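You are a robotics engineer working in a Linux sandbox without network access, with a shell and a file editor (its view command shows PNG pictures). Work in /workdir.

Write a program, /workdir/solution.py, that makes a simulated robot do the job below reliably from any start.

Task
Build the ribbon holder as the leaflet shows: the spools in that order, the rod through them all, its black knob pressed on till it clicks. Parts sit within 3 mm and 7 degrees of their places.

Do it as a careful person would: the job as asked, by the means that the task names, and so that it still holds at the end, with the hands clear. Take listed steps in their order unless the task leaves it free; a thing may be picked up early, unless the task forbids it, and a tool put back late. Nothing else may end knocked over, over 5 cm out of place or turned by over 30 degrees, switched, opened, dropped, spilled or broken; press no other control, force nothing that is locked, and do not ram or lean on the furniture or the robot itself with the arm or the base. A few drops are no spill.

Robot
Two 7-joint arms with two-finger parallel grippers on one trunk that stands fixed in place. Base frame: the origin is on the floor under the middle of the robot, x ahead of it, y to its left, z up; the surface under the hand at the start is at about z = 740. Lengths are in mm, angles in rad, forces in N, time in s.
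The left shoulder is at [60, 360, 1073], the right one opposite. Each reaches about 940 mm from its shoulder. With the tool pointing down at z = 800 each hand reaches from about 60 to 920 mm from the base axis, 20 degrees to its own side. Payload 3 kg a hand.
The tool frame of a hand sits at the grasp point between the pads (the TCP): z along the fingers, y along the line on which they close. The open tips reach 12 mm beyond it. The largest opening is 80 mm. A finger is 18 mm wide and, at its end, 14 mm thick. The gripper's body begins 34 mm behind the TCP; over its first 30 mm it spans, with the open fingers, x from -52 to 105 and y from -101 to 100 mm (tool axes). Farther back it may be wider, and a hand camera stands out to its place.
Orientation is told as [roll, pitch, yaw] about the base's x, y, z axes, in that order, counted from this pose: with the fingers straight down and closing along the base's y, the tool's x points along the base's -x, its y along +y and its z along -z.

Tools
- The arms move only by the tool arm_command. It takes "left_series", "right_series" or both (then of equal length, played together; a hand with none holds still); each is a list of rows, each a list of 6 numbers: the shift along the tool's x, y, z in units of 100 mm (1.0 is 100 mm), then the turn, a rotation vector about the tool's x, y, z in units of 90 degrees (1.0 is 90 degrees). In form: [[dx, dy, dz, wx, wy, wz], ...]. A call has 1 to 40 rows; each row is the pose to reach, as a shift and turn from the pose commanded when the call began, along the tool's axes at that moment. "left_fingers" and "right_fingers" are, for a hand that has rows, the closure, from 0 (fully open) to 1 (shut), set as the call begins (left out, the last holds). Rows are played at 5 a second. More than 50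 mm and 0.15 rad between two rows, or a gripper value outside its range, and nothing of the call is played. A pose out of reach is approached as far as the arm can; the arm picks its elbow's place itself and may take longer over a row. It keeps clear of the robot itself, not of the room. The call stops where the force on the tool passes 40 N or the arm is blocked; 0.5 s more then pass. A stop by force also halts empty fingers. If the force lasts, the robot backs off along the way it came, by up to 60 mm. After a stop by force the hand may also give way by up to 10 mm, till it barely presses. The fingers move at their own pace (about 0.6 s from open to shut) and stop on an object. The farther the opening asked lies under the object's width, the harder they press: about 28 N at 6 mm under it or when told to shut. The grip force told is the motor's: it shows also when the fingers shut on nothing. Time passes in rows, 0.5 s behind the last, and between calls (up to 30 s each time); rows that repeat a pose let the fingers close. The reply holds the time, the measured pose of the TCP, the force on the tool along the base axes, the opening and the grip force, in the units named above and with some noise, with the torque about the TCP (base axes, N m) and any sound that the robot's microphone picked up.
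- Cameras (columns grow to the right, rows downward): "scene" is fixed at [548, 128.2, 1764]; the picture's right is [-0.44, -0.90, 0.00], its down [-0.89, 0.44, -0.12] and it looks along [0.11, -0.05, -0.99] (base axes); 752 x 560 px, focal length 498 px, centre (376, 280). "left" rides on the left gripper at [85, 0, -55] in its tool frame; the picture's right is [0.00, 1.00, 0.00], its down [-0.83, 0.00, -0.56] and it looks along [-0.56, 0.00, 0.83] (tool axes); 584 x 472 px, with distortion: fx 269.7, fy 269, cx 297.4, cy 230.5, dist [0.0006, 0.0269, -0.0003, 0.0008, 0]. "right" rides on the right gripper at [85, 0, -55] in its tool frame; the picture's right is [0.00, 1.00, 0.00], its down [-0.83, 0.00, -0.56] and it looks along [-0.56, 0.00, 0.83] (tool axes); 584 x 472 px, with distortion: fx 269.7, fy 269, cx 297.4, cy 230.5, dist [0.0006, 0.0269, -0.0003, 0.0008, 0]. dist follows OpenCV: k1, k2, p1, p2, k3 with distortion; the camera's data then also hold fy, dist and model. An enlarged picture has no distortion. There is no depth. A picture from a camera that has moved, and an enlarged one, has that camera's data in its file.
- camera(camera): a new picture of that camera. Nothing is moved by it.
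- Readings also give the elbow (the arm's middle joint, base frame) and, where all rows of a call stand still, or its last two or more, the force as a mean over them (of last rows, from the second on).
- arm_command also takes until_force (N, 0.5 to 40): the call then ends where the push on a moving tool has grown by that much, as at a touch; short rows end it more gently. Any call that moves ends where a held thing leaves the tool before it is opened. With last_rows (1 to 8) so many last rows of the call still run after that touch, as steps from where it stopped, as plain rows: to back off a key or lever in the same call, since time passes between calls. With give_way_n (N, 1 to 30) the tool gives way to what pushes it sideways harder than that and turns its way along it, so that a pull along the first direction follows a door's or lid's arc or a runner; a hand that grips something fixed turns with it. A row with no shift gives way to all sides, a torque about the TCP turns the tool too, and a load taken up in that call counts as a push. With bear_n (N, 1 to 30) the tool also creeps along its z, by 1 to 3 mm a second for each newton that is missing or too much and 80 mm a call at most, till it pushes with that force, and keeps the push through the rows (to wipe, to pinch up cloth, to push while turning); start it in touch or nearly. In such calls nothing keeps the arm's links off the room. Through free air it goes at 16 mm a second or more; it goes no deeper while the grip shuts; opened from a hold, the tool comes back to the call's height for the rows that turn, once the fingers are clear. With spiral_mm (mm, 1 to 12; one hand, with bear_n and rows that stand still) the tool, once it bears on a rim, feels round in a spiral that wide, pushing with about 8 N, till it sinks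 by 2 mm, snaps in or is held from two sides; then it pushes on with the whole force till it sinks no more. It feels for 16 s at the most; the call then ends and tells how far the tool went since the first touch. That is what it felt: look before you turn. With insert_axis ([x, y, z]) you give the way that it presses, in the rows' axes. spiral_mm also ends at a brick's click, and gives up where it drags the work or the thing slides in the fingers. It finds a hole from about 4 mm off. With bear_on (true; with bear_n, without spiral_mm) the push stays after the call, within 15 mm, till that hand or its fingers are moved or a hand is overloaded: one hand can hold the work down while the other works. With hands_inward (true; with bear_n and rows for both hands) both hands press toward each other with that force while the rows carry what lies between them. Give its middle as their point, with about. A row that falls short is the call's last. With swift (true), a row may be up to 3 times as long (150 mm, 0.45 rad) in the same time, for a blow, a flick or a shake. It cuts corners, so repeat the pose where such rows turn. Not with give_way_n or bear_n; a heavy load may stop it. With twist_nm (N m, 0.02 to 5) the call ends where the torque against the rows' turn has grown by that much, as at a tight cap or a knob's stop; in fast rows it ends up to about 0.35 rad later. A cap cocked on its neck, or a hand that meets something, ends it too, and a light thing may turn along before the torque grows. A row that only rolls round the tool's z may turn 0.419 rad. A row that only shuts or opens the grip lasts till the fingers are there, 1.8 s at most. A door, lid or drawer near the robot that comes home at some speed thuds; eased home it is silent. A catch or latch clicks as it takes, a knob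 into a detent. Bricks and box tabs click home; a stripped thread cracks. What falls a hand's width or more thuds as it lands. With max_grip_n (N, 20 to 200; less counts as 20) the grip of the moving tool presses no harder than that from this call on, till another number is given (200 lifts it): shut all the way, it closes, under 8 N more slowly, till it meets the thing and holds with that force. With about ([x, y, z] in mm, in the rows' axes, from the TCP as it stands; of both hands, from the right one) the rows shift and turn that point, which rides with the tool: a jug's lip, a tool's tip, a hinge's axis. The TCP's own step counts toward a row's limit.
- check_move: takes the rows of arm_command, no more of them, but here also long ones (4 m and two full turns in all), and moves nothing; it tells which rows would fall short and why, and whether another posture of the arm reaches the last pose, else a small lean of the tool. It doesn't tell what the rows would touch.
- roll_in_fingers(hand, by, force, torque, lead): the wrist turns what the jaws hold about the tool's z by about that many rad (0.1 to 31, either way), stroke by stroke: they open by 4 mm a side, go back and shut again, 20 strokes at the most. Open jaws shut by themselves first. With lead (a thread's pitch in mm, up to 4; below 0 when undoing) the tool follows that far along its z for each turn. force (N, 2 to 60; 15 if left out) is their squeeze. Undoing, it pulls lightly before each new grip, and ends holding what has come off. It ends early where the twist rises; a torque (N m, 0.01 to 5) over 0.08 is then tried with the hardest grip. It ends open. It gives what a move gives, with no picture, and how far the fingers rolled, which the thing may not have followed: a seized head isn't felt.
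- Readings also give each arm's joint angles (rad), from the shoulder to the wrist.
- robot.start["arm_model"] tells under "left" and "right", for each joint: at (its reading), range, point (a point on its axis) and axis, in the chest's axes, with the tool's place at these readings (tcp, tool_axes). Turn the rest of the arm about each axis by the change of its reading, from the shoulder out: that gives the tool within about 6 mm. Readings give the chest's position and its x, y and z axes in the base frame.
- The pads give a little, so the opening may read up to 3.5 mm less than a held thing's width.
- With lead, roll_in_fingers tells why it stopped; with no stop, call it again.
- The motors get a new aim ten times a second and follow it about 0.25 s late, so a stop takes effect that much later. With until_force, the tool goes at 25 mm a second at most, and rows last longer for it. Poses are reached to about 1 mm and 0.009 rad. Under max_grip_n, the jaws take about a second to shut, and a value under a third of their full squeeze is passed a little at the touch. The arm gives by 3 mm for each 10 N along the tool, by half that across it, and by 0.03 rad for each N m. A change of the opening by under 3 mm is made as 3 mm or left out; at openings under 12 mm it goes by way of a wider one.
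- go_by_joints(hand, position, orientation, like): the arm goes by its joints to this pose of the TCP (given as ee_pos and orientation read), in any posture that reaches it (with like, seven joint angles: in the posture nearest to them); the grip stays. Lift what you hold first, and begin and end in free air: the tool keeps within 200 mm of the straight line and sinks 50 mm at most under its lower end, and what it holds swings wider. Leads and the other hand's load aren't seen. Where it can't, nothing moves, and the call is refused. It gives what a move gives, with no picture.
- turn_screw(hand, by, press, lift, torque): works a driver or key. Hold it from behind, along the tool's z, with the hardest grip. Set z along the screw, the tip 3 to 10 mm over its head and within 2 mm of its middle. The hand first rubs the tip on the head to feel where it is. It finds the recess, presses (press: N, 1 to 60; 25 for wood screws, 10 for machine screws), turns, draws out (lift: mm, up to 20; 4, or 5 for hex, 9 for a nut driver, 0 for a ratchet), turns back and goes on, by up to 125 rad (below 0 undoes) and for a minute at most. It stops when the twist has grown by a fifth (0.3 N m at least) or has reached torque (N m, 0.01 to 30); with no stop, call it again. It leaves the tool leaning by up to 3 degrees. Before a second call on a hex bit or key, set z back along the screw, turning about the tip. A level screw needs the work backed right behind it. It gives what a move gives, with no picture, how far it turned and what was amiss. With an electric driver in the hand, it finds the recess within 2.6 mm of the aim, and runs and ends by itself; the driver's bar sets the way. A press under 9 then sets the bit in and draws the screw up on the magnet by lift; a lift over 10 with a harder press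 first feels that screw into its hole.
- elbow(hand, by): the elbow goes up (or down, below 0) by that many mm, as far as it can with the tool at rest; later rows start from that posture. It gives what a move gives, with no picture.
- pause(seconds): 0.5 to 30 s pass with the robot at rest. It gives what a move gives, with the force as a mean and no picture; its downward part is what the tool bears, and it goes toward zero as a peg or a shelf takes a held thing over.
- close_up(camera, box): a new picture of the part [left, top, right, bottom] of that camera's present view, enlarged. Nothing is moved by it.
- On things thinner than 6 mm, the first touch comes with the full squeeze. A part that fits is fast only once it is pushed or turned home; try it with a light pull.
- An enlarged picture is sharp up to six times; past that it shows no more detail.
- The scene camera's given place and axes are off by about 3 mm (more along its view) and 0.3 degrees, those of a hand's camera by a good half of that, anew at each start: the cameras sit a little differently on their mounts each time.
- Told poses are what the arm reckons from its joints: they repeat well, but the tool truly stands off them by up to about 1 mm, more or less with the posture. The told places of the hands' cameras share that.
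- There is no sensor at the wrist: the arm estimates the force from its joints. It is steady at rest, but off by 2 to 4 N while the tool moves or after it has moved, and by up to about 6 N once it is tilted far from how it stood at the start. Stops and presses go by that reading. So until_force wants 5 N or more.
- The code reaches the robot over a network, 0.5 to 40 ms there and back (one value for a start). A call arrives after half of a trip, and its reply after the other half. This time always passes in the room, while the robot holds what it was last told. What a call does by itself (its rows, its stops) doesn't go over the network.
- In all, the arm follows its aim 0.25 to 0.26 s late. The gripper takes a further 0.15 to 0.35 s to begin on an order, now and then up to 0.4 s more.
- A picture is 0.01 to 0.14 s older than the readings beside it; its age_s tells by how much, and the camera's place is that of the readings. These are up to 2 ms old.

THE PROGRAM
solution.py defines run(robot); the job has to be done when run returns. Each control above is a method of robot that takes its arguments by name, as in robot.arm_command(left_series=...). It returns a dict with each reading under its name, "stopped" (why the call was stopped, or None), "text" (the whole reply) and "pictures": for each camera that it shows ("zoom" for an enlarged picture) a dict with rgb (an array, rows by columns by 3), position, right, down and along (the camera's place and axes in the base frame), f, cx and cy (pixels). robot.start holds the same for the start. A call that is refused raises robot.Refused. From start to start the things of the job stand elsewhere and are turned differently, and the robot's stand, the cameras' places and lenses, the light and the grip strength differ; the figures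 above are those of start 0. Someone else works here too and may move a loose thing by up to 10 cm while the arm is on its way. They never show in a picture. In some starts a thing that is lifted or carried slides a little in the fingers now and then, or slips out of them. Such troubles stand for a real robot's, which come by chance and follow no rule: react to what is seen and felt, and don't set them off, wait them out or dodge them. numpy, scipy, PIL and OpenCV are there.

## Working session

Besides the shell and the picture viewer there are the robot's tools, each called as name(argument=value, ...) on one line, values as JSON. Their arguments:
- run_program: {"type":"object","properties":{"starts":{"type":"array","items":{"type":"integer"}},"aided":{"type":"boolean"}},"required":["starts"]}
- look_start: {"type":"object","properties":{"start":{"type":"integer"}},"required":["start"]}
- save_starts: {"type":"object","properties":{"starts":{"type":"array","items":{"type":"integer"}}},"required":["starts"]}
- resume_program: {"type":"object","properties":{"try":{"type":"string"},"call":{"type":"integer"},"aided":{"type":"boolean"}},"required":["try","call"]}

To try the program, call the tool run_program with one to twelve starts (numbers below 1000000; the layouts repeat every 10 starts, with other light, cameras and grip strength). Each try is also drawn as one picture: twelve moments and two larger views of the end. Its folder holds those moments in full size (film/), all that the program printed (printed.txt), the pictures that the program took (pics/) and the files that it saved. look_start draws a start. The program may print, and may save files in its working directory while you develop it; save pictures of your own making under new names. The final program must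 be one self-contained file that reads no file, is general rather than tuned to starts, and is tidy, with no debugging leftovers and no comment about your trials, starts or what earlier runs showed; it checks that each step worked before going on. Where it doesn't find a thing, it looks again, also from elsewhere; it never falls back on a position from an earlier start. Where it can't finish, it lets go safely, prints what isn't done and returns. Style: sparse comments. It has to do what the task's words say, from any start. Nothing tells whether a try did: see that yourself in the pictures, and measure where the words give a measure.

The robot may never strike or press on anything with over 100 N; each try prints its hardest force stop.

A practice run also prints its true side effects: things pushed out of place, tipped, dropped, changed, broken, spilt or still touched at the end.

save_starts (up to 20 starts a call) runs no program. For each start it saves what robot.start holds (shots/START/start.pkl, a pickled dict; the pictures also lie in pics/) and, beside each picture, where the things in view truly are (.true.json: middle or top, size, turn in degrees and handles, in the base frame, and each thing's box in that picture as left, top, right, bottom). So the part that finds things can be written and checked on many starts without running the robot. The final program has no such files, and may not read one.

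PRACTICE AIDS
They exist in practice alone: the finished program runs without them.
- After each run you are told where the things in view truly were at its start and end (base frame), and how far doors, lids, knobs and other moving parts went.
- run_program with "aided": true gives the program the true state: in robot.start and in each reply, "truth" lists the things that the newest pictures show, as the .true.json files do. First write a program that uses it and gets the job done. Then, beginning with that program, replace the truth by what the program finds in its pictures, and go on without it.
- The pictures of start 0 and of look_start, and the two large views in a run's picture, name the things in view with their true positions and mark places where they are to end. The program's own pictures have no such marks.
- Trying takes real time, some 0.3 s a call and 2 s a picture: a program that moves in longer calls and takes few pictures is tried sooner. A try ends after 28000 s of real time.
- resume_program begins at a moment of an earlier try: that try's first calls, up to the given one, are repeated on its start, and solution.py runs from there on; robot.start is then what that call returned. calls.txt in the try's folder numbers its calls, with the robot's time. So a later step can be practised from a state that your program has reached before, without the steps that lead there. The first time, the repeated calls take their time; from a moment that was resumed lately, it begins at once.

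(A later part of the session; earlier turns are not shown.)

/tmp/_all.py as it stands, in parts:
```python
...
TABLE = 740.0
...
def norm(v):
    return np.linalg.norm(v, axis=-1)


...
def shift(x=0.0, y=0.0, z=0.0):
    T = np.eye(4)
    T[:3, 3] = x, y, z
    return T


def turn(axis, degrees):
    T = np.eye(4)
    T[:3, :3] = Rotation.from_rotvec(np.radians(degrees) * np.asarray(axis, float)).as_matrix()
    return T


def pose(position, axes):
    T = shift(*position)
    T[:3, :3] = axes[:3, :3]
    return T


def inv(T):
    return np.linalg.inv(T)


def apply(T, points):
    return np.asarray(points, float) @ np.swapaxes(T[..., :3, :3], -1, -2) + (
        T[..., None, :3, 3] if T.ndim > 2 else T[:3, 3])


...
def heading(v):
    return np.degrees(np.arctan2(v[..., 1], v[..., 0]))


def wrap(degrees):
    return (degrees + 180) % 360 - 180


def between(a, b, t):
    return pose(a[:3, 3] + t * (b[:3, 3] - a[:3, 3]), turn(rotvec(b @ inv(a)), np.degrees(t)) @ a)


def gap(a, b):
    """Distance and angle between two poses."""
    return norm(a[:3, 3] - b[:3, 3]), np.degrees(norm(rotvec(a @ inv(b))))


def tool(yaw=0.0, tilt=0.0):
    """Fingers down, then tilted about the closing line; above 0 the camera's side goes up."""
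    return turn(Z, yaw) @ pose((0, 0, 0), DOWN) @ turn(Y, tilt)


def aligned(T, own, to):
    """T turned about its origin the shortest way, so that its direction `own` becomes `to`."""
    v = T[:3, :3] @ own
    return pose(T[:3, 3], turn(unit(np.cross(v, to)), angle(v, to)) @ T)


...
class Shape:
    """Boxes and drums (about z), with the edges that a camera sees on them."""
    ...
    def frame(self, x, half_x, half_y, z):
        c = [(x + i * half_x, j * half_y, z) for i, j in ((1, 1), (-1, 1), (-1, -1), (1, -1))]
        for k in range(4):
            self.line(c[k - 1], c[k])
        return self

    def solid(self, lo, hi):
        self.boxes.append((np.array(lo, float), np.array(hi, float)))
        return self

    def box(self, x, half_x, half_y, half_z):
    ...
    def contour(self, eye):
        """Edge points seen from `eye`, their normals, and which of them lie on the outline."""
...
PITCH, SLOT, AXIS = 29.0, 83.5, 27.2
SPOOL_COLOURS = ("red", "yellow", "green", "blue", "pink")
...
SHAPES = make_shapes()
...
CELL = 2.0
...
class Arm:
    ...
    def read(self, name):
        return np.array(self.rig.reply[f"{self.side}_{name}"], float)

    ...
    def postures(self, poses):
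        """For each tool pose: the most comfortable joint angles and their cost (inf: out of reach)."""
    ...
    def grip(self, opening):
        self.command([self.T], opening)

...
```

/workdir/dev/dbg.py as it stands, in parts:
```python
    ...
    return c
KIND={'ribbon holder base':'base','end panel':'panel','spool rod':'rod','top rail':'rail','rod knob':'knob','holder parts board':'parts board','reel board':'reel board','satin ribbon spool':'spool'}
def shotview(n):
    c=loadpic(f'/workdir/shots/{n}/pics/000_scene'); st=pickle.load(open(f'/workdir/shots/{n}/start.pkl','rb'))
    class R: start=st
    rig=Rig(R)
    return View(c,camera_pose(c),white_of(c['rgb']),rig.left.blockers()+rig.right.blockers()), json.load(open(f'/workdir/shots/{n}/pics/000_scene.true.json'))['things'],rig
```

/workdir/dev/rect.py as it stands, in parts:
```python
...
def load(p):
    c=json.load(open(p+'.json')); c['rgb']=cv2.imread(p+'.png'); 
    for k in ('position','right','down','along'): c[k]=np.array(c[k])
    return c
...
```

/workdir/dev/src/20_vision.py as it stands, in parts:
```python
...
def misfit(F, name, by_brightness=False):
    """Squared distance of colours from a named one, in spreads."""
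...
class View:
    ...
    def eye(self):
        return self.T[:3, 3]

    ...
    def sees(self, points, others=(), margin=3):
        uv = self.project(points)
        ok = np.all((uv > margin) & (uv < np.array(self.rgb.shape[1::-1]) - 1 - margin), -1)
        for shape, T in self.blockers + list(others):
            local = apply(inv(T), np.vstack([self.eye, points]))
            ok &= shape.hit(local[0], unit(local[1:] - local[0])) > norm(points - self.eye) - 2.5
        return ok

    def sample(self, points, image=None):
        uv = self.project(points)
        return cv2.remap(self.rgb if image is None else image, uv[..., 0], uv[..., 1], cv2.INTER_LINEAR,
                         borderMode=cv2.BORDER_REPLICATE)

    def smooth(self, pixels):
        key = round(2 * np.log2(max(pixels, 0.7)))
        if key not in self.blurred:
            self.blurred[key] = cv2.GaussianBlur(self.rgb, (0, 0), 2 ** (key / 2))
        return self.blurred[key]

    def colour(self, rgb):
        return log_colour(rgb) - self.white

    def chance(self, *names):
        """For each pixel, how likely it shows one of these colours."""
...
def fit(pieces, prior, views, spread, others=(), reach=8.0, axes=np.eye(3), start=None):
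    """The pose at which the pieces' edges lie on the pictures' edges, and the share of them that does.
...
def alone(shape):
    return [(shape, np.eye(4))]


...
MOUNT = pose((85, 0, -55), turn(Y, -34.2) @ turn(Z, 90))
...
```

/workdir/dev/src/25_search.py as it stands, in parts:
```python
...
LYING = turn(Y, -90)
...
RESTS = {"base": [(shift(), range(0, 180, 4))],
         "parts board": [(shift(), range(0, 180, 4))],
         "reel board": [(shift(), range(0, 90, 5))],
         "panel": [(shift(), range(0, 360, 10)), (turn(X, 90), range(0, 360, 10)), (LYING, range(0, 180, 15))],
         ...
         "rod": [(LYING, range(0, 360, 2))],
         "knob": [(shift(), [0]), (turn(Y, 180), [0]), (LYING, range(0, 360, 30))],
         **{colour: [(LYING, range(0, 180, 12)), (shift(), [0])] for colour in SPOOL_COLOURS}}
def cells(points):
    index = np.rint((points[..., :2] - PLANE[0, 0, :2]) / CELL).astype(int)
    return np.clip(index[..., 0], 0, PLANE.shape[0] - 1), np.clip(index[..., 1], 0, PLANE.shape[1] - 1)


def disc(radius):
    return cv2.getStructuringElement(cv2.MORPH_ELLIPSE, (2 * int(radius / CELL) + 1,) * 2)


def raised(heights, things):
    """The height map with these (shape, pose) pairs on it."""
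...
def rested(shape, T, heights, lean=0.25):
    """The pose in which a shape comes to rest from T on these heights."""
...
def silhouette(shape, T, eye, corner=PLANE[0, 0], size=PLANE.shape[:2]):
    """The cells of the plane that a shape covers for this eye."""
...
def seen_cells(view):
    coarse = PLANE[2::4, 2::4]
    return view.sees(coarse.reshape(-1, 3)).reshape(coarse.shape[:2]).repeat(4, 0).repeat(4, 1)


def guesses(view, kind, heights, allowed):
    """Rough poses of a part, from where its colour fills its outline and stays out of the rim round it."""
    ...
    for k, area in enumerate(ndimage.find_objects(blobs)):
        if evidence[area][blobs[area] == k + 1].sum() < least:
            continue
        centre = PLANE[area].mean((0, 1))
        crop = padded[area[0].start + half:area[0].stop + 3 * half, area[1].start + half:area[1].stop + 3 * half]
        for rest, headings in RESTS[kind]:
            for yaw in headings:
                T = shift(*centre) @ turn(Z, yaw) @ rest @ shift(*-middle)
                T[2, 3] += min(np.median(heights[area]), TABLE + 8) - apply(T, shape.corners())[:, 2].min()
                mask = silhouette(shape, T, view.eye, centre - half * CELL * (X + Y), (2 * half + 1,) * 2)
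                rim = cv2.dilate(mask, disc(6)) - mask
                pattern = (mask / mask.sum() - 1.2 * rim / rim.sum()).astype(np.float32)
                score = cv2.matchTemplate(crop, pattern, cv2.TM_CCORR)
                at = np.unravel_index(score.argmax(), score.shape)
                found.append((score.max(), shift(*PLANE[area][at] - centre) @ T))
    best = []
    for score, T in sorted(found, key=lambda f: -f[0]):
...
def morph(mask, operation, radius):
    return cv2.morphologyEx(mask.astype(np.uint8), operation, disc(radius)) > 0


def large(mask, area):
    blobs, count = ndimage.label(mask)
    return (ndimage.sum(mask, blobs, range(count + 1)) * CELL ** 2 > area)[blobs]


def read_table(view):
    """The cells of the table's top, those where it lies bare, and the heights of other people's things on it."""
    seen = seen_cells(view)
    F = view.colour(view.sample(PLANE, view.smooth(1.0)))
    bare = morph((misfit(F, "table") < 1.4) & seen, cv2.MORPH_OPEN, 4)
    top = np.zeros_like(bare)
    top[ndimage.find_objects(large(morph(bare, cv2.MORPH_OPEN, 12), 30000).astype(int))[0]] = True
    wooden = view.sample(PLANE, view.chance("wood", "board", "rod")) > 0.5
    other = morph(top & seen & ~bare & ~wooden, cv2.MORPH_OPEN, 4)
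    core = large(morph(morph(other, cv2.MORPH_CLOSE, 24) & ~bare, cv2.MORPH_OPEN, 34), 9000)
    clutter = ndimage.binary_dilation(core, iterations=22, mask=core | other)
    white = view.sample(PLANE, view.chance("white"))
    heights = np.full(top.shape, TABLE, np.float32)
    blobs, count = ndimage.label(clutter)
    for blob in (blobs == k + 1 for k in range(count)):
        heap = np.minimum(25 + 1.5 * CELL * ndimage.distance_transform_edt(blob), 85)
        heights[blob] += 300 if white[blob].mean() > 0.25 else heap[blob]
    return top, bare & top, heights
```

View /tmp/a.png

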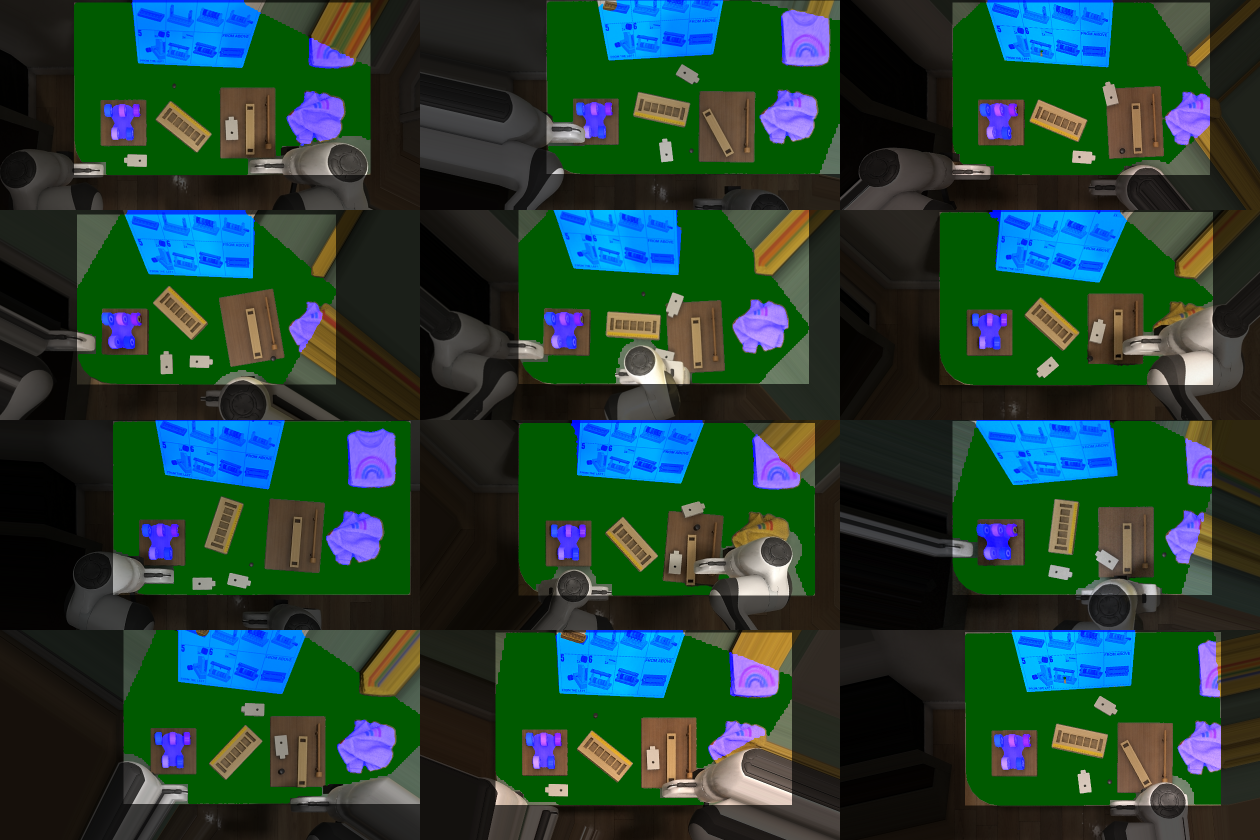

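```bash
cd /workdir; python3 - <<'E'
p='/workdir/dev/src/25_search.py'; s=open(p).read()
s=s.replace("core = large(morph(morph(other, cv2.MORPH_CLOSE, 24) & ~bare, cv2.MORPH_OPEN, 34), 9000)",
"core = morph(large(morph(ndimage.binary_fill_holes(other), cv2.MORPH_OPEN, 34), 9000), cv2.MORPH_CLOSE, 30) & ~bare")
s=s.replace("min(np.median(heights[area]), TABLE + 8)","min(np.median(heights[area]), TABLE + 22)")
s=s.replace('''"knob": [(shift(), [0]), (turn(Y, 180), [0]), (LYING, range(0, 360, 30))]''','''"knob": [(shift(), [0]), (LYING, range(0, 360, 30))]''')
open(p,'w').write(s)
E
cat > dev/src/35_bench.py <<'E'


# ---------------------------------------------------------------- what lies where

CRADLES = Shape().solid((-8, -8, 19), (1, 8, 30)).solid((-8, -8, 163), (1, 8, 174))


class Part:
    def __init__(self, name, kind, place=None):
        self.name, self.kind, self.shape = name, kind, SHAPES[kind]
        self.place = place
        self.T, self.built = None, False


class Bench:
    """The parts, the boards and all else on the table."""

    def __init__(self, rig):
        self.rig = rig
        self.base = Part("base", "base")
        self.panels = [Part(f"{which} panel", "panel") for which in ("first", "second")]
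        self.spools = [Part(f"{colour} spool", colour) for colour in SPOOL_COLOURS]
        self.rod = Part("rod", "rod", shift(98.5, 0, AXIS) @ LYING)
        self.knob = Part("knob", "knob", shift(-100.5, 0, AXIS) @ LYING)
        self.rail = Part("top rail", "rail", shift(0, 0, 83))
        self.boards = [Part(kind, kind) for kind in ("parts board", "reel board")]
        self.parts = [self.base, *self.panels, *self.spools, self.rod, self.knob, self.rail]
        self.top = self.clutter = self.ground = None

    def things(self, *without):
        held = [arm.load.part for arm in self.rig.arms if arm.load]
        return [(p.shape, p.T) for p in self.parts if p.T is not None and p not in held and p not in without]

    def heights(self, *without):
        return raised(self.ground, self.things(*without))

    def mounted(self):
        return [p for p in self.parts if p.built and p.place is not None]

    def set_base(self, T):
        self.base.T = T
        for part in self.mounted():
            part.T = T @ part.place

    def map_table(self, view):
        self.top, _, self.clutter = read_table(view)
        self.ground = self.clutter

    def survey(self, view):
        """Finds the boards, then the parts; gives those that it misses."""
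        self.map_table(view)
        for board in self.boards:
            if self.find(board, view):
                self.ground = raised(self.ground, [(board.shape, board.T)])
        order = [self.base, self.rail, *self.panels, *self.spools, self.rod, self.knob]
        missing = [part for part in order if not self.find(part, view)]
        if self.rod.T is not None:
            flat = aligned(self.rod.T, Z, self.rod.T[:3, 2] * (X + Y))
            self.ground = raised(self.ground, [(CRADLES, aligned(flat, X, Z))])
        return missing

    def rest(self, part, T):
        """T at the height and slant that the things under the part give it."""
        heights = self.clutter if part in self.boards else self.heights(part)
        if part.kind in ("panel", "rail"):
            return rested(part.shape, T, ndimage.grey_erosion(heights, 2))
        middle = apply(T, part.shape.corners()).mean(0)
        level = np.median(heights[cells(apply(T, 0.5 * part.shape.corners()))])
        if part.kind == "base" or part in self.boards:
            level = TABLE
        elif part in self.spools and abs(T[2, 2]) < 0.5 and abs(level - TABLE - 15) < 1:
            level -= 9
        elif part is self.rod:
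            if abs(heights[cells(middle)] - TABLE - 8) > 1:
                return rested(part.shape, T, ndimage.grey_erosion(heights, 2))
            level = TABLE + 13
        return shift(z=level - apply(T, part.shape.corners())[:, 2].min()) @ T

    def measure(self, part, views, prior, reach=8.0):
        """Fits a part that lies loose; gives its pose and how well the pictures bear it out."""
        others = [] if part in self.boards else self.things(part)
        hand = views[-1].eye[2] < 1400
        slant = 0.1 if part is self.base or part in self.boards else 3.0 if hand else 1.0
        height = 4.0 if hand and part not in (self.base, self.knob) else 0.5
        T = prior
        for reach in (reach, 4.0):
            T, share = fit(alone(part.shape), self.rest(part, T), views,
                           np.array([8, 8, height, slant, slant, 10]), others, reach)
        return T, share * min(1.0, filled(views[-1], part.shape, T, others) / 0.6)

    def find(self, part, view, arm=None):
        """Searches a whole picture for a part, and looks closely at what may be it."""
        allowed = self.top & seen_cells(view) & ~morph(self.clutter > TABLE, cv2.MORPH_DILATE, 4)
        for other in self.boards + self.parts:
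            alike = other.shape.colours[0] == part.shape.colours[0] or (part is self.rod and other is self.rail)
            if alike and other is not part and other.T is not None:
                allowed &= silhouette(other.shape, other.T, view.eye) == 0
        heights = self.clutter if part in self.boards else self.heights(part)
        rough = [T for _, T in guesses(view, part.kind, heights, allowed)]
        best, near = (0.5, None), 0.6 * np.ptp(part.shape.corners(), axis=0).max()
        for _ in range(3):
            if not rough or best[0] > 0.65:
                break
            middles = np.array([apply(T, part.shape.corners()).mean(0) for T in rough])
            here = norm(middles - middles[0]) < near
            corners = np.vstack([apply(T, part.shape.corners()) for T, h in zip(rough, here) if h])
            close = self.rig.view(arm, np.vstack([corners - 10, corners + 10]))
            for k, T in enumerate(T for T, h in zip(rough, here) if h):
                T, share = self.measure(part, [close], T)
                if part is self.base:
                    T = ruler_in_front(close, T)
                best = max(best, (share - 0.02 * k, T), key=lambda b: b[0])
            rough = [T for T, h in zip(rough, here) if not h]
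        part.T = best[1]
        return part.T is not None


def filled(view, shape, T, others):
    """The share of a part's own colour just inside its outline."""
    P, N, outer = shape.contour(apply(inv(T), view.eye))
    P = apply(T, (P - 2.5 * N)[outer])
    P = P[view.sees(P, others)]
    if len(P) < 8:
        return 0.0
    F = view.colour(view.sample(P[None], view.smooth(1.0)))[0]
    return float(np.mean(np.min([misfit(F, name) for name in shape.colours], 0) < 6))


def ruler_in_front(view, T):
    strip = np.linspace((-90, -39, 11), (90, -39, 11), 40)[None]
    return max((T, T @ turn(Z, 180)), key=lambda U: view.sample(apply(U, strip), view.chance("yellow")).mean())
E
cat > dev/src/40_plan.py <<'E'


# ---------------------------------------------------------------- planning

def lattice(lo, hi, step):
    """Points on the faces of a box."""
    P = np.stack(np.meshgrid(*(np.linspace(a, b, int(np.ceil((b - a) / step)) + 1) for a, b in zip(lo, hi))), -1)
    return P[np.any((P == lo) | (P == hi), -1)]


def finger_points(closed, opening):
    P = np.vstack([lattice((-9, closed / 2, -6), (9, opening / 2 + 14.5, 12), 7),
                   lattice((-10, opening / 2 + 14, -15), (10, opening / 2 + 21, -8), 10),
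                   lattice((-11, opening / 2 + 14, -34), (11, opening / 2 + 26, -19), 11)])
    return np.vstack([P, P * (1, -1, 1)])


def body_points():
    palm = lattice((-20, -102, -104), (20, 102, -34), 12)
    palm = palm[palm[:, 2] > -104]
    palm[:, 0] *= 1 + (-34 - palm[:, 2]) / 120 * (np.abs(palm[:, 1]) < 60)
    camera = apply(MOUNT, lattice((-14, -14, -25), (14, 14, 1), 14))
    around = np.stack([np.cos(np.arange(20) * np.pi / 10), np.sin(np.arange(20) * np.pi / 10), np.zeros(20)], -1)
    wrist = [around * r + z * Z for r, z in ((46, -110), (48, -135), (50, -160), (62, -207), (62, -260))]
    return np.vstack([palm, lattice((-52, -16, -81), (-28, 16, -45), 12), lattice((30, -13, -66), (76, 13, -62), 13),
                      camera, *wrist])


BODY = body_points()


class Space:
    """Tells how far a hand stays above a height map."""

    def __init__(self, heights):
        self.tight = cv2.dilate(heights, np.ones((3, 3), np.uint8))
        self.wide = cv2.dilate(heights, disc(10))

    def above(self, poses, points):
        P = apply(poses, points)
        at = cells(P)
        return (P[..., 2] - self.tight[at]).min(-1), (P[..., 2] - self.wide[at]).min(-1)

    def judge(self, poses, closed, opening):
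        """How far each tool pose has to rise to be clear, and the cost of its closeness to things."""
        fingers, fingers_wide = self.above(poses, finger_points(closed, opening))
        body, body_wide = self.above(poses, BODY)
        rise = np.maximum(np.maximum(1.8 - fingers, 4 - body), 0)
        return rise, np.clip((14 - body_wide - rise) / 10, 0, 2) ** 2 + np.clip(-(fingers_wide + rise) / 5, 0, 0.7)


class Hold:
    """A pair of faces (or a drum's axis) to grip: the frame's y is the closing line, its origin the pads' aim."""

    def __init__(self, frame, width, face, cost=0.0, spare=14.0):
        self.frame, self.width, self.cost, self.opening = frame, width, cost, width + spare
        self.face = np.vstack([lattice(lo, hi, 2) for lo, hi in face])
        self.full = 7.5 if np.ptp(self.face[:, :2]) == 0 else 45.0

    def bearing(self, grasps):
        """How much of the pads bears on the part, from 0 to 1."""
        P = apply(inv(grasps), self.face)
        inside = np.minimum(9 - np.abs(P[..., 0]), 9 - np.abs(P[..., 2] - 3))
        return np.minimum(np.clip(inside / 3, 0, 1).sum(-1) / self.full, 1)


HOLDS = {
    "base": [Hold(shift(x, 0, 8) @ turn(Z, 90), 35, [((x, -18, -3), (x, 18, 11))], abs(x) / 15, 8)
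             for x in (0, -PITCH, PITCH)],
    "panel": [Hold(shift(x), 48, [((-46, 0, -6), (34, 0, 6))], abs(x - 14) / 25) for x in (22, 14, 2, -12)]
    + [Hold(shift(x, y) @ turn(X, 90), 12, [((-46, -24, 0), (34, 24, 0))], 1) for x in (20, 0) for y in (-12, 12)],
    "rail": [Hold(shift(x), 34, [((-100, 0, -6), (100, 0, 6))], abs(x) / 12) for x in (0, -20, 20, -40, 40)],
    "rod": [Hold(shift(z=z), 22, [((0, 0, -5), (0, 0, 9))]) for z in (1, -2)],
    "knob": [Hold(shift(z=z), 22, [((0, 0, -10), (0, 0, 7))]) for z in (2, 4, 6)],
    **{colour: [Hold(shift(), 50, [((0, 0, -11), (0, 0, 11))])] for colour in SPOOL_COLOURS}}
SWEEP = np.array([turn(Y, a) @ turn(Z, side) @ shift(z=-back)
                  for a in range(0, 360, 4) for side in (0, 180) for back in (3, 5.5)])
FLIPS = {"base": [], "rod": [], "knob": [], "panel": [X], "rail": [Z]}
STEEPEST = np.cos(np.radians(66))


def spins(kind, T, rolls=(0,)):
    """The poses of a round part that look like T and have their y level, or rolled by these angles."""
    if SHAPES[kind].boxes:
        return [T]
    if abs(T[2, 2]) > 0.9:
        return [T @ turn(Z, a) for a in range(0, 180, 15)]
    level = np.degrees(np.arctan2(T[2, 1], T[2, 0]))
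    return [T @ turn(Z, level + roll) for roll in rolls]


def likenesses(kind, T):
    flipped = [T] + [T @ turn(axis, 180) for axis in FLIPS.get(kind, [X])]
    halves = [shift()] if SHAPES[kind].boxes else [shift(), turn(Z, 180)]
    return np.array([V @ half for U in flipped for V in spins(kind, U) for half in halves])


class Grip:
    """A way to hold a part: `grasp` is the tool's pose in the part's frame."""

    def __init__(self, arm, part, hold, grasp, source, goal=None, cost=0.0):
        self.arm, self.part, self.hold, self.grasp = arm, part, hold, grasp
        self.source, self.goal, self.cost = source, goal, cost


def grasps(part, T, space):
    """For each hold: the part's poses, the grasps on them that are clear of all else, and their costs."""
    for hold in HOLDS[part.kind]:
        poses = np.array(spins(part.kind, T, (0, -15, 15, -30, 30)))
        sources, tools = np.repeat(poses, len(SWEEP), 0), (poses[:, None] @ hold.frame @ SWEEP).reshape(-1, 4, 4)
        keep = (-tools[:, 2, 2] > STEEPEST) & (np.abs(tools[:, 2, 1]) < 0.55)
        if not keep.any():
            continue
        sources, tools = sources[keep], tools[keep]
        rise, cost = space.judge(tools, hold.width, hold.opening)
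        tools[:, 2, 3] += rise
        found = inv(sources) @ tools
        bearing = hold.bearing(found)
        keep = (bearing > 0.3) & (rise < 15)
        cost += hold.cost + 6 * (1 - bearing) ** 2 + 2 * (1 + tools[:, 2, 2]) + 4 * np.abs(tools[:, 2, 1])
        if keep.any():
            yield hold, sources[keep], found[keep], cost[keep]


def placings(arm, hold, found, goal, ways, space):
    """The cost of each grasp with the part at `goal` and at these shifts from it."""
    cost = np.where(-(goal @ found)[:, 2, 2] > STEEPEST, 0.0, np.inf)
    for way in ways:
        k = np.flatnonzero(np.isfinite(cost))
        if len(k):
            rise, close = space.judge(way @ goal @ found[k], hold.width, hold.width + RELEASE)
            cost[k] += np.where(rise > 0.01, np.inf, close / len(ways))
    for way in ways:
        k = np.flatnonzero(np.isfinite(cost))
        if len(k):
            cost[k] += arm.postures(way @ goal @ found[k])[0] / len(ways)
    return cost


RELEASE = 8.0


def transfers(arms, part, T, goals, here, there, ways=(np.eye(4),), taste=None):
    """Grips that take a part from T to one of the goals, the best first."""
    out = []
    for hold, sources, found, base_cost in grasps(part, T, here):
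        for arm in arms:
            start = base_cost + arm.postures(sources @ found)[0]
            k = np.flatnonzero(start < 40)
            for goal in goals:
                for V in likenesses(part.kind, goal) if len(k) else []:
                    cost = start[k] + placings(arm, hold, found[k], V, ways, there)
                    if taste:
                        cost += taste(V @ found[k])
                    out += [Grip(arm, part, hold, found[k[i]], sources[k[i]], V, cost[i])
                            for i in np.argsort(cost)[:12] if cost[i] < 50]
    return sorted(out, key=lambda grip: grip.cost)


def routes(start, end, space, points):
    """Ways over the things from one pose to another, turning the short way or the long one."""
    short = wrap(heading(end[:3, 1]) - heading(start[:3, 1]))
    for yaw in (short, short - 360 * np.sign(short))[:1 + (abs(short) > 30)]:
        rest = pose(end[:3, 3], turn(Z, -yaw) @ end)
        count = int(max(abs(yaw) / 8, gap(start, rest)[0] / 15, gap(start, rest)[1] / 8)) + 2
        path = [between(start, rest, t) for t in np.linspace(0, 1, count)]
        path = np.array([pose(T[:3, 3], turn(Z, yaw * t) @ T) for T, t in zip(path, np.linspace(0, 1, count))])
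        height = np.max(path[:, 2, 3] + np.maximum(16 - space.above(path, points)[1], 0))
        if height < TABLE + 330:
            path[:, 2, 3] = height
            yield list(path[np.rint(np.linspace(0, count - 1, min(count, 2 + int(abs(yaw) / 30)))).astype(int)]) + [end]
E
cat >> dev/dbg.py <<'E'
class FakeRig(Rig):
    def view(self,arm=None,points=None): return self.v
def shotbench(n):
    v,tr,rig=shotview(n); rig.__class__=FakeRig; rig.v=v
    b=Bench(rig); miss=b.survey(v); return b,v,tr,miss
E
cat > /tmp/t.py <<'E'
exec(open('/workdir/dev/dbg.py').read())
ims=[]
for n in range(20):
    t0=time.time()
    b,v,tr,miss=shotbench(n)
    out=[]
    for p in b.boards+b.parts:
        if p.T is None: out.append(p.kind[:4]+':MISS'); continue
        k='spool' if p.kind in SPOOL_COLOURS else p.kind
        cs=[np.array(t['centre']) for t in tr if KIND.get(t['name'])==k]
        m=apply(p.T,(p.shape.corners().min(0)+p.shape.corners().max(0))/2)
        d=min(cs,key=lambda c:norm(m-c))-m if cs else np.ones(3)*99
        out.append('%s:%d/%d'%(p.kind[:2],norm(d[:2]),d[2]))
    print(n,'%.0fs'%(time.time()-t0),' '.join(out))
    pickle.dump([(p.kind,p.T) for p in b.boards+b.parts],open(f'/tmp/bench{n}.pkl','wb'))
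E
python3 /tmp/t.py
```

```text
0 12s pa:2/8 re:3/0 ba:3/0 pa:3/0 pa:3/0 re:3/0 ye:3/0 gr:3/0 bl:3/0 pi:3/0 ro:2/2 kn:2/0 ra:3/0
1 12s pa:10/8 re:8/0 ba:8/0 pa:8/0 pa:7/0 re:8/0 ye:8/0 gr:8/0 bl:8/0 pi:8/0 ro:10/1 kn:8/0 ra:8/0
2 12s pa:2/8 re:1/0 ba:2/0 pa:2/0 pa:3/1 re:1/0 ye:1/0 gr:1/0 bl:1/0 pi:1/0 ro:3/2 kn:2/0 ra:2/0
3 13s pa:5/8 re:5/0 ba:5/0 pa:2/0 pa:4/0 re:5/0 ye:4/0 gr:5/0 bl:5/0 pi:5/0 ro:4/1 kn:4/0 ra:3/0
4 11s pa:6/8 re:5/-1 ba:5/-1 pa:7/1 pane:MISS re:5/0 ye:5/0 gr:0/-10 bl:5/0 pi:5/0 ro:2/0 kn:6/0 ra:5/0
5 10s pa:3/8 re:140/99 ba:3/0 pa:3/0 pa:4/0 re:4/0 ye:3/0 gr:4/0 bl:3/0 pi:3/0 ro:7/9 kn:4/-1 ra:9/0
6 11s pa:5/8 re:4/0 ba:4/0 pa:3/0 pa:3/0 re:4/0 ye:4/0 gr:4/0 bl:4/0 pi:5/0 ro:5/-1 kn:3/0 ra:4/0
7 11s pa:5/8 re:5/0 ba:6/0 pa:6/0 pa:7/0 re:5/0 ye:5/0 gr:5/0 bl:5/0 pi:5/0 ro:7/0 kn:5/0 ra:5/0
8 12s pa:1/8 re:0/-1 ba:0/0 pa:0/0 pa:1/0 re:0/0 ye:0/0 gr:1/-1 bl:0/0 pi:0/0 ro:2/0 kn:2/0 ra:0/0
9 11s pa:4/7 re:3/0 ba:3/0 pa:3/0 pa:4/0 re:4/0 ye:3/0 gr:3/0 bl:3/0 pi:4/0 ro:3/-2 kn:3/0 ra:3/0
10 13s pa:3/8 re:4/0 ba:3/0 pa:4/0 pa:6/0 re:4/0 ye:4/0 gr:4/0 bl:4/0 pi:4/0 ro:5/0 kn:4/0 ra:3/0
11 12s pa:3/8 re:140/99 ba:3/0 pa:5/0 pa:2/0 re:4/0 ye:4/0 gr:5/0 bl:4/0 pi:5/0 ro:25/2 kn:2/0 ra:2/0
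12 11s pa:6/7 re:140/99 ba:4/0 pa:5/0 pa:4/0 re:4/0 ye:5/0 gr:5/0 bl:4/0 pi:4/0 ro:7/0 kn:11/-1 ra:5/0
13 11s pa:7/8 re:5/-1 ba:5/0 pa:6/0 pane:MISS re:5/-1 ye:4/-10 gr:5/-10 bl:6/-1 pi:5/-1 ro:5/1 kn:6/0 ra:58/0
14 12s pa:6/8 re:7/0 ba:6/0 pa:7/0 pa:6/0 re:6/0 ye:6/0 gr:5/0 bl:7/0 pi:6/0 ro:5/1 kn:6/0 ra:6/0
15 13s pa:6/9 re:8/0 ba:7/0 pa:6/1 pa:7/0 re:8/0 ye:8/0 gr:15/-8 bl:8/0 pi:9/0 ro:9/9 kn:5/1 ra:5/1
16 11s pa:3/7 re:3/0 ba:2/-1 pa:2/0 pa:2/0 re:3/0 ye:2/0 gr:3/0 bl:3/0 pi:3/0 ro:5/1 kn:3/0 ra:3/0
17 12s pa:1/8 re:1/-1 ba:2/0 pa:2/0 pa:1/0 re:1/0 ye:2/0 gr:2/0 bl:2/0 pi:2/0 ro:2/1 kn:2/0 ra:1/0
18 11s pa:3/7 re:4/0 ba:4/0 pa:4/0 pa:2/0 re:4/0 ye:4/0 gr:4/0 bl:4/0 pi:4/0 ro:2/0 kn:4/0 ra:4/0
19 12s pa:3/7 re:140/99 ba:3/0 pa:5/0 pa:3/0 re:3/0 ye:2/0 gr:3/0 bl:2/0 pi:2/0 ro:5/2 kn:3/0 ra:3/0
```

```bash
cd /workdir; cat > dev/src/45_site.py <<'E'


# ---------------------------------------------------------------- room on the table

def elbow_room(bench, heights):
    """For each cell: how far the flat, open surface reaches round it."""
    flat = cv2.dilate(heights, disc(2)) == cv2.erode(heights, disc(2))
    usable = (bench.ground == heights) & (heights < TABLE + 9) & ndimage.binary_erosion(bench.top, iterations=10)
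    return CELL * ndimage.distance_transform_edt(flat & usable)


def footprint(part, T):
    """A part's outline from above, as points in its own frame."""
    corners = part.shape.corners()
    return lattice(corners.min(0), corners.max(0), 16)


def sites(bench):
    """Places for the base at which the right hand can work at the rod's end and the left at the knob's."""
    left, right = bench.rig.arms
    poses = np.array([bench.base.T] + [shift(x, y, TABLE + 11) @ turn(Z, yaw) for x in range(600, 780, 10)
                                       for y in range(-300, 310, 10) for yaw in range(-120, -50, 10)])
    outline = footprint(bench.base, None)
    room = np.where(bench.ground == TABLE, elbow_room(bench, bench.ground), 0)[cells(apply(poses, outline))].min(-1)
    cost = np.maximum(20 - room, 0) / 10 + np.abs(wrap(heading(poses[:, :3, 0]) + 90)) / 30
    cost[0] -= 1
    poses, cost = poses[room > 7], cost[room > 7]
    for part in bench.parts[1:]:
        if part.T is not None:
            near = clearance(poses, bench.base, part)
            cost += np.where(near < 10, 4 if part in bench.panels + [bench.knob] else 12, np.clip(2 - near / 25, 0, 2))
    space = Space(raised(bench.ground, [(bench.rail.shape, bench.rail.T)]))
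    for arm, T, width in ((left, shift(-108, 0, AXIS + 1) @ tool(180, 60), 22),
                          (left, shift(-130, 0, AXIS + 1) @ tool(180, 60), 22),
                          (left, shift(58, 0, AXIS + 2) @ tool(180, 12), 50),
                          (right, shift(115, 0, AXIS + 3) @ tool(180, -24), 22),
                          (right, shift(220, 0, AXIS + 3) @ tool(180, -24), 22),
                          (right, shift(325, 0, AXIS + 3) @ tool(180, -24), 22)):
        rise, close = space.judge(poses @ T, width, width + RELEASE)
        cost += np.minimum(arm.postures(poses @ T)[0], 99) / 2 + close + 2 * rise
    order = np.argsort(cost)
    return poses[order], cost[order]


def clearance(poses, base, part):
    """How far a part lies from the base, with the base at each of these poses."""
    P = apply(inv(poses) @ part.T, footprint(part, None))
    return norm(np.maximum(np.abs(P[..., :2]) - base.shape.corners().max(0)[:2], 0)).min(-1)
E
cat > /tmp/t.py <<'E'
exec(open('/workdir/dev/dbg.py').read())
def desc(g):
    a=g.source@g.grasp; b=g.goal@g.grasp
    f=lambda T:'%d/%d'%(wrap(heading(T[:3,1])-90),np.degrees(np.arctan2(T[2,0],-T[2,2])))
    return '%s%.1f(%s>%s)'%(g.arm.side[0],g.cost,f(a),f(b))
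for n in (10,1,2,3,14,15,6,17,8,9):
    if os.path.exists(f'/tmp/B{n}.pkl'): b=pickle.load(open(f'/tmp/B{n}.pkl','rb'))
    else:
        b,v,tr,miss=shotbench(n); b.rig.robot=None; b.rig.v=None; pickle.dump(b,open(f'/tmp/B{n}.pkl','wb'))
    t0=time.time(); P,c=sites(b); arms=b.rig.arms
    print(n,'site',P[0][:2,3],int(heading(P[0][:3,0])),'%.1f'%c[0],'near',[int(clearance(P[:1],b.base,p)[0]) for p in b.panels+[b.knob]],'%.1fs'%(time.time()-t0))
    out=[]
    def do(part,goals,arms=arms,**k):
        t0=time.time(); s=Space(b.heights(part)); g=transfers(arms,part,part.T,goals,s,s,**k)
        o=part.kind[:3]+' '+(desc(g[0]) if g else 'NONE@%d,%d'%tuple(part.T[:2,3]))
        if not g:
            g=transfers(b.rig.arms,part,part.T,[part.T],s,s); o+='['+(desc(g[0]) if g else 'nograsp')+']'
        out.append(o+' %.1fs'%(time.time()-t0)); part.T=goals[0]
    do(b.base,[P[0]]); B=P[0]
    for p,s in zip(b.panels,(-1,1)): do(p,[B@shift(s*SLOT,0,43)@LYING])
    for p,k in zip(b.spools,range(-2,3)): do(p,[B@shift(k*PITCH,0,AXIS)@LYING])
    do(b.rod,[B@b.rod.place],[arms[1]],ways=[shift(*B[:3,0]*d) for d in (14,110,210)])
    do(b.knob,[B@b.knob.place],[arms[0]],ways=[shift(*B[:3,0]*d) for d in (0,-25)])
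    do(b.rail,[B@b.rail.place])
    print('   ','; '.join(out))
E
python3 /tmp/t.py
```

```text
10 site [630.  50.] -89 0.6 near [53, 49, 207] 0.6s
    bas l0.0(-38/0>-180/0) 0.1s; pan NONE@724,-129[r0.6(2/1>2/1)] 0.2s; pan NONE@598,249[l1.7(-91/8>-91/8)] 0.1s; red l0.9(-90/18>-89/18) 0.0s; yel l0.8(89/5>-89/5) 0.0s; gre l1.4(90/10>-89/9) 0.1s; blu l1.2(-89/10>90/9) 0.0s; pin l1.4(-88/16>90/17) 0.1s; rod r1.0(-179/10>-89/9) 0.2s; kno l5.0(-14/-32>90/57) 0.2s; rai r0.3(179/0>90/0) 0.2s
1 site [ 630. -120.] -89 5.9 near [0, 231, 51] 0.8s
    bas r0.3(-12/0>0/0) 0.1s; pan NONE@638,-185[nograsp] 0.0s; pan NONE@938,-274[nograsp] 0.0s; red l2.5(91/19>-89/18) 0.0s; yel l0.8(-90/9>-89/10) 0.1s; gre l1.6(90/10>-89/9) 0.0s; blu r2.0(91/3>90/2) 0.1s; pin l3.0(90/19>90/17) 0.0s; rod r1.0(179/9>-89/9) 0.2s; kno NONE@635,-286[r0.1(105/-7>105/-7)] 3.0s; rai r0.3(28/0>90/0) 0.2s
2 site [680. -70.] -70 4.6 near [15, 128, 138] 0.9s
    bas r0.0(157/0>-160/0) 0.1s; pan r3.1(85/-27>-70/62) 0.1s; pan NONE@862,-281[r1.0(13/-19>13/-19)] 0.1s; red l1.4(91/17>-70/17) 0.0s; yel l0.9(-89/7>-70/6) 0.0s; gre l2.4(-89/12>-70/10) 0.0s; blu r2.9(90/4>110/5) 0.1s; pin l4.3(89/16>110/17) 0.0s; rod r1.1(-177/8>-70/9) 0.2s; kno NONE@634,-329[r0.0(165/-3>135/-3)] 13.4s; rai r1.3(2/0>110/0) 0.1s
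3 site [630.  80.] -89 8.5 near [0, 0, 258] 0.9s
    bas NONE@824,74[l0.2(-43/-20>-43/-20)] 0.1s; pan NONE@632,-5[nograsp] 0.0s; pan NONE@628,132[nograsp] 0.0s; red l0.9(-89/20>-89/18) 0.0s; yel l0.8(90/3>-89/5) 0.1s; gre l1.4(91/6>-89/9) 0.1s; blu l1.1(90/6>90/9) 0.1s; pin l1.4(88/15>90/17) 0.1s; rod r0.9(-171/8>-89/9) 0.3s; kno l3.9(-45/-32>90/57) 0.3s; rai r0.3(-170/0>90/0) 0.2s
14 site [630. -10.] -89 2.6 near [161, 10, 216] 0.8s
    bas r0.0(-3/-4>0/-4) 0.1s; pan r3.1(-19/-27>-89/62) 0.1s; pan r4.9(75/34>90/-62) 0.1s; red l1.1(88/15>-89/18) 0.0s; yel l0.8(89/7>-89/9) 0.1s; gre l1.4(88/7>-89/9) 0.1s; blu l1.5(-90/16>90/13) 0.1s; pin l1.6(88/16>90/17) 0.1s; rod r1.0(-176/8>-89/9) 0.3s; kno NONE@903,-99[r8.5(-164/36>-164/36)] 0.5s; rai r0.2(-176/0>90/0) 0.2s
15 site [620. -20.] -89 5.1 near [88, 0, 65] 0.7s
    bas NONE@778,-51[r0.3(-42/-19>-42/-19)] 0.1s; pan NONE@751,-233[r0.6(-13/0>-13/0)] 0.2s; pan NONE@603,-31[nograsp] 0.0s; red l1.3(90/15>-89/18) 0.0s; yel l1.2(-87/10>-89/10) 0.0s; gre l1.4(89/7>-89/9) 0.1s; blu l1.6(-89/14>90/13) 0.1s; pin l1.7(89/16>90/17) 0.0s; rod r7.1(0/-4>-89/-1) 0.1s; kno l2.5(-105/-23>90/65) 0.3s; rai r0.2(-179/0>90/0) 0.2s
6 site [700. -70.] -70 10.0 near [13, 37, 23] 0.9s
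    bas r0.7(71/-16>20/-16) 0.1s; pan l3.7(-89/35>-70/-54) 0.1s; pan r2.1(77/-27>-70/62) 0.1s; red l2.0(90/18>-70/17) 0.0s; yel l0.9(-91/6>-70/6) 0.1s; gre l4.2(-89/10>110/9) 0.0s; blu r3.0(-89/17>110/18) 0.1s; pin l5.6(90/18>110/17) 0.1s; rod r0.9(174/10>-70/9) 0.2s; kno l2.6(-179/47>-69/-41) 0.3s; rai r0.8(-4/0>110/0) 0.2s
17 site [630. -20.] -89 0.9 near [72, 221, 214] 0.7s
    bas r0.0(132/-3>-180/-3) 0.1s; pan NONE@671,-224[nograsp] 0.0s; pan NONE@886,-298[nograsp] 0.1s; red l1.6(90/19>-89/18) 0.0s; yel l0.9(-89/5>-89/6) 0.0s; gre l1.4(90/9>-89/9) 0.0s; blu l1.6(-89/12>90/13) 0.1s; pin l1.7(90/19>90/17) 0.0s; rod r1.0(174/9>-89/9) 0.2s; kno NONE@809,-308[r3.4(-125/30>-125/30)] 0.1s; rai r0.4(178/0>90/0) 0.2s
8 site [630. -60.] -89 5.4 near [0, 51, 323] 0.7s
    bas NONE@808,-98[r0.4(82/-24>82/-24)] 0.1s; pan NONE@627,-83[nograsp] 0.0s; pan r2.4(57/36>90/-54) 0.1s; red l1.4(90/15>-89/18) 0.0s; yel l0.9(-89/7>-89/6) 0.0s; gre l1.5(-90/13>-89/10) 0.0s; blu l1.9(-89/20>90/17) 0.1s; pin l2.0(89/15>90/17) 0.0s; rod NONE@847,-422[r0.0(0/-9>0/-9)] 0.2s; kno NONE@699,-497[r0.2(-59/-8>-59/-8)] 1.4s; rai r0.4(-179/0>90/0) 0.2s
9 site [ 630. -110.] -89 1.8 near [220, 100, 98] 0.7s
    bas r0.0(46/-4>-180/-3) 0.1s; pan NONE@920,-212[nograsp] 0.0s; pan r3.8(4/-27>-89/62) 0.1s; red l2.5(89/17>-89/18) 0.0s; yel l0.9(-91/6>-89/6) 0.1s; gre l1.5(89/9>-89/9) 0.0s; blu r2.1(90/2>90/2) 0.1s; pin l2.8(89/17>90/17) 0.0s; rod NONE@850,-470[r0.1(-1/-12>-1/-12)] 0.2s; kno NONE@671,-323[r0.0(120/-3>105/-3)] 10.2s; rai r0.4(0/0>90/0) 0.2s
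```

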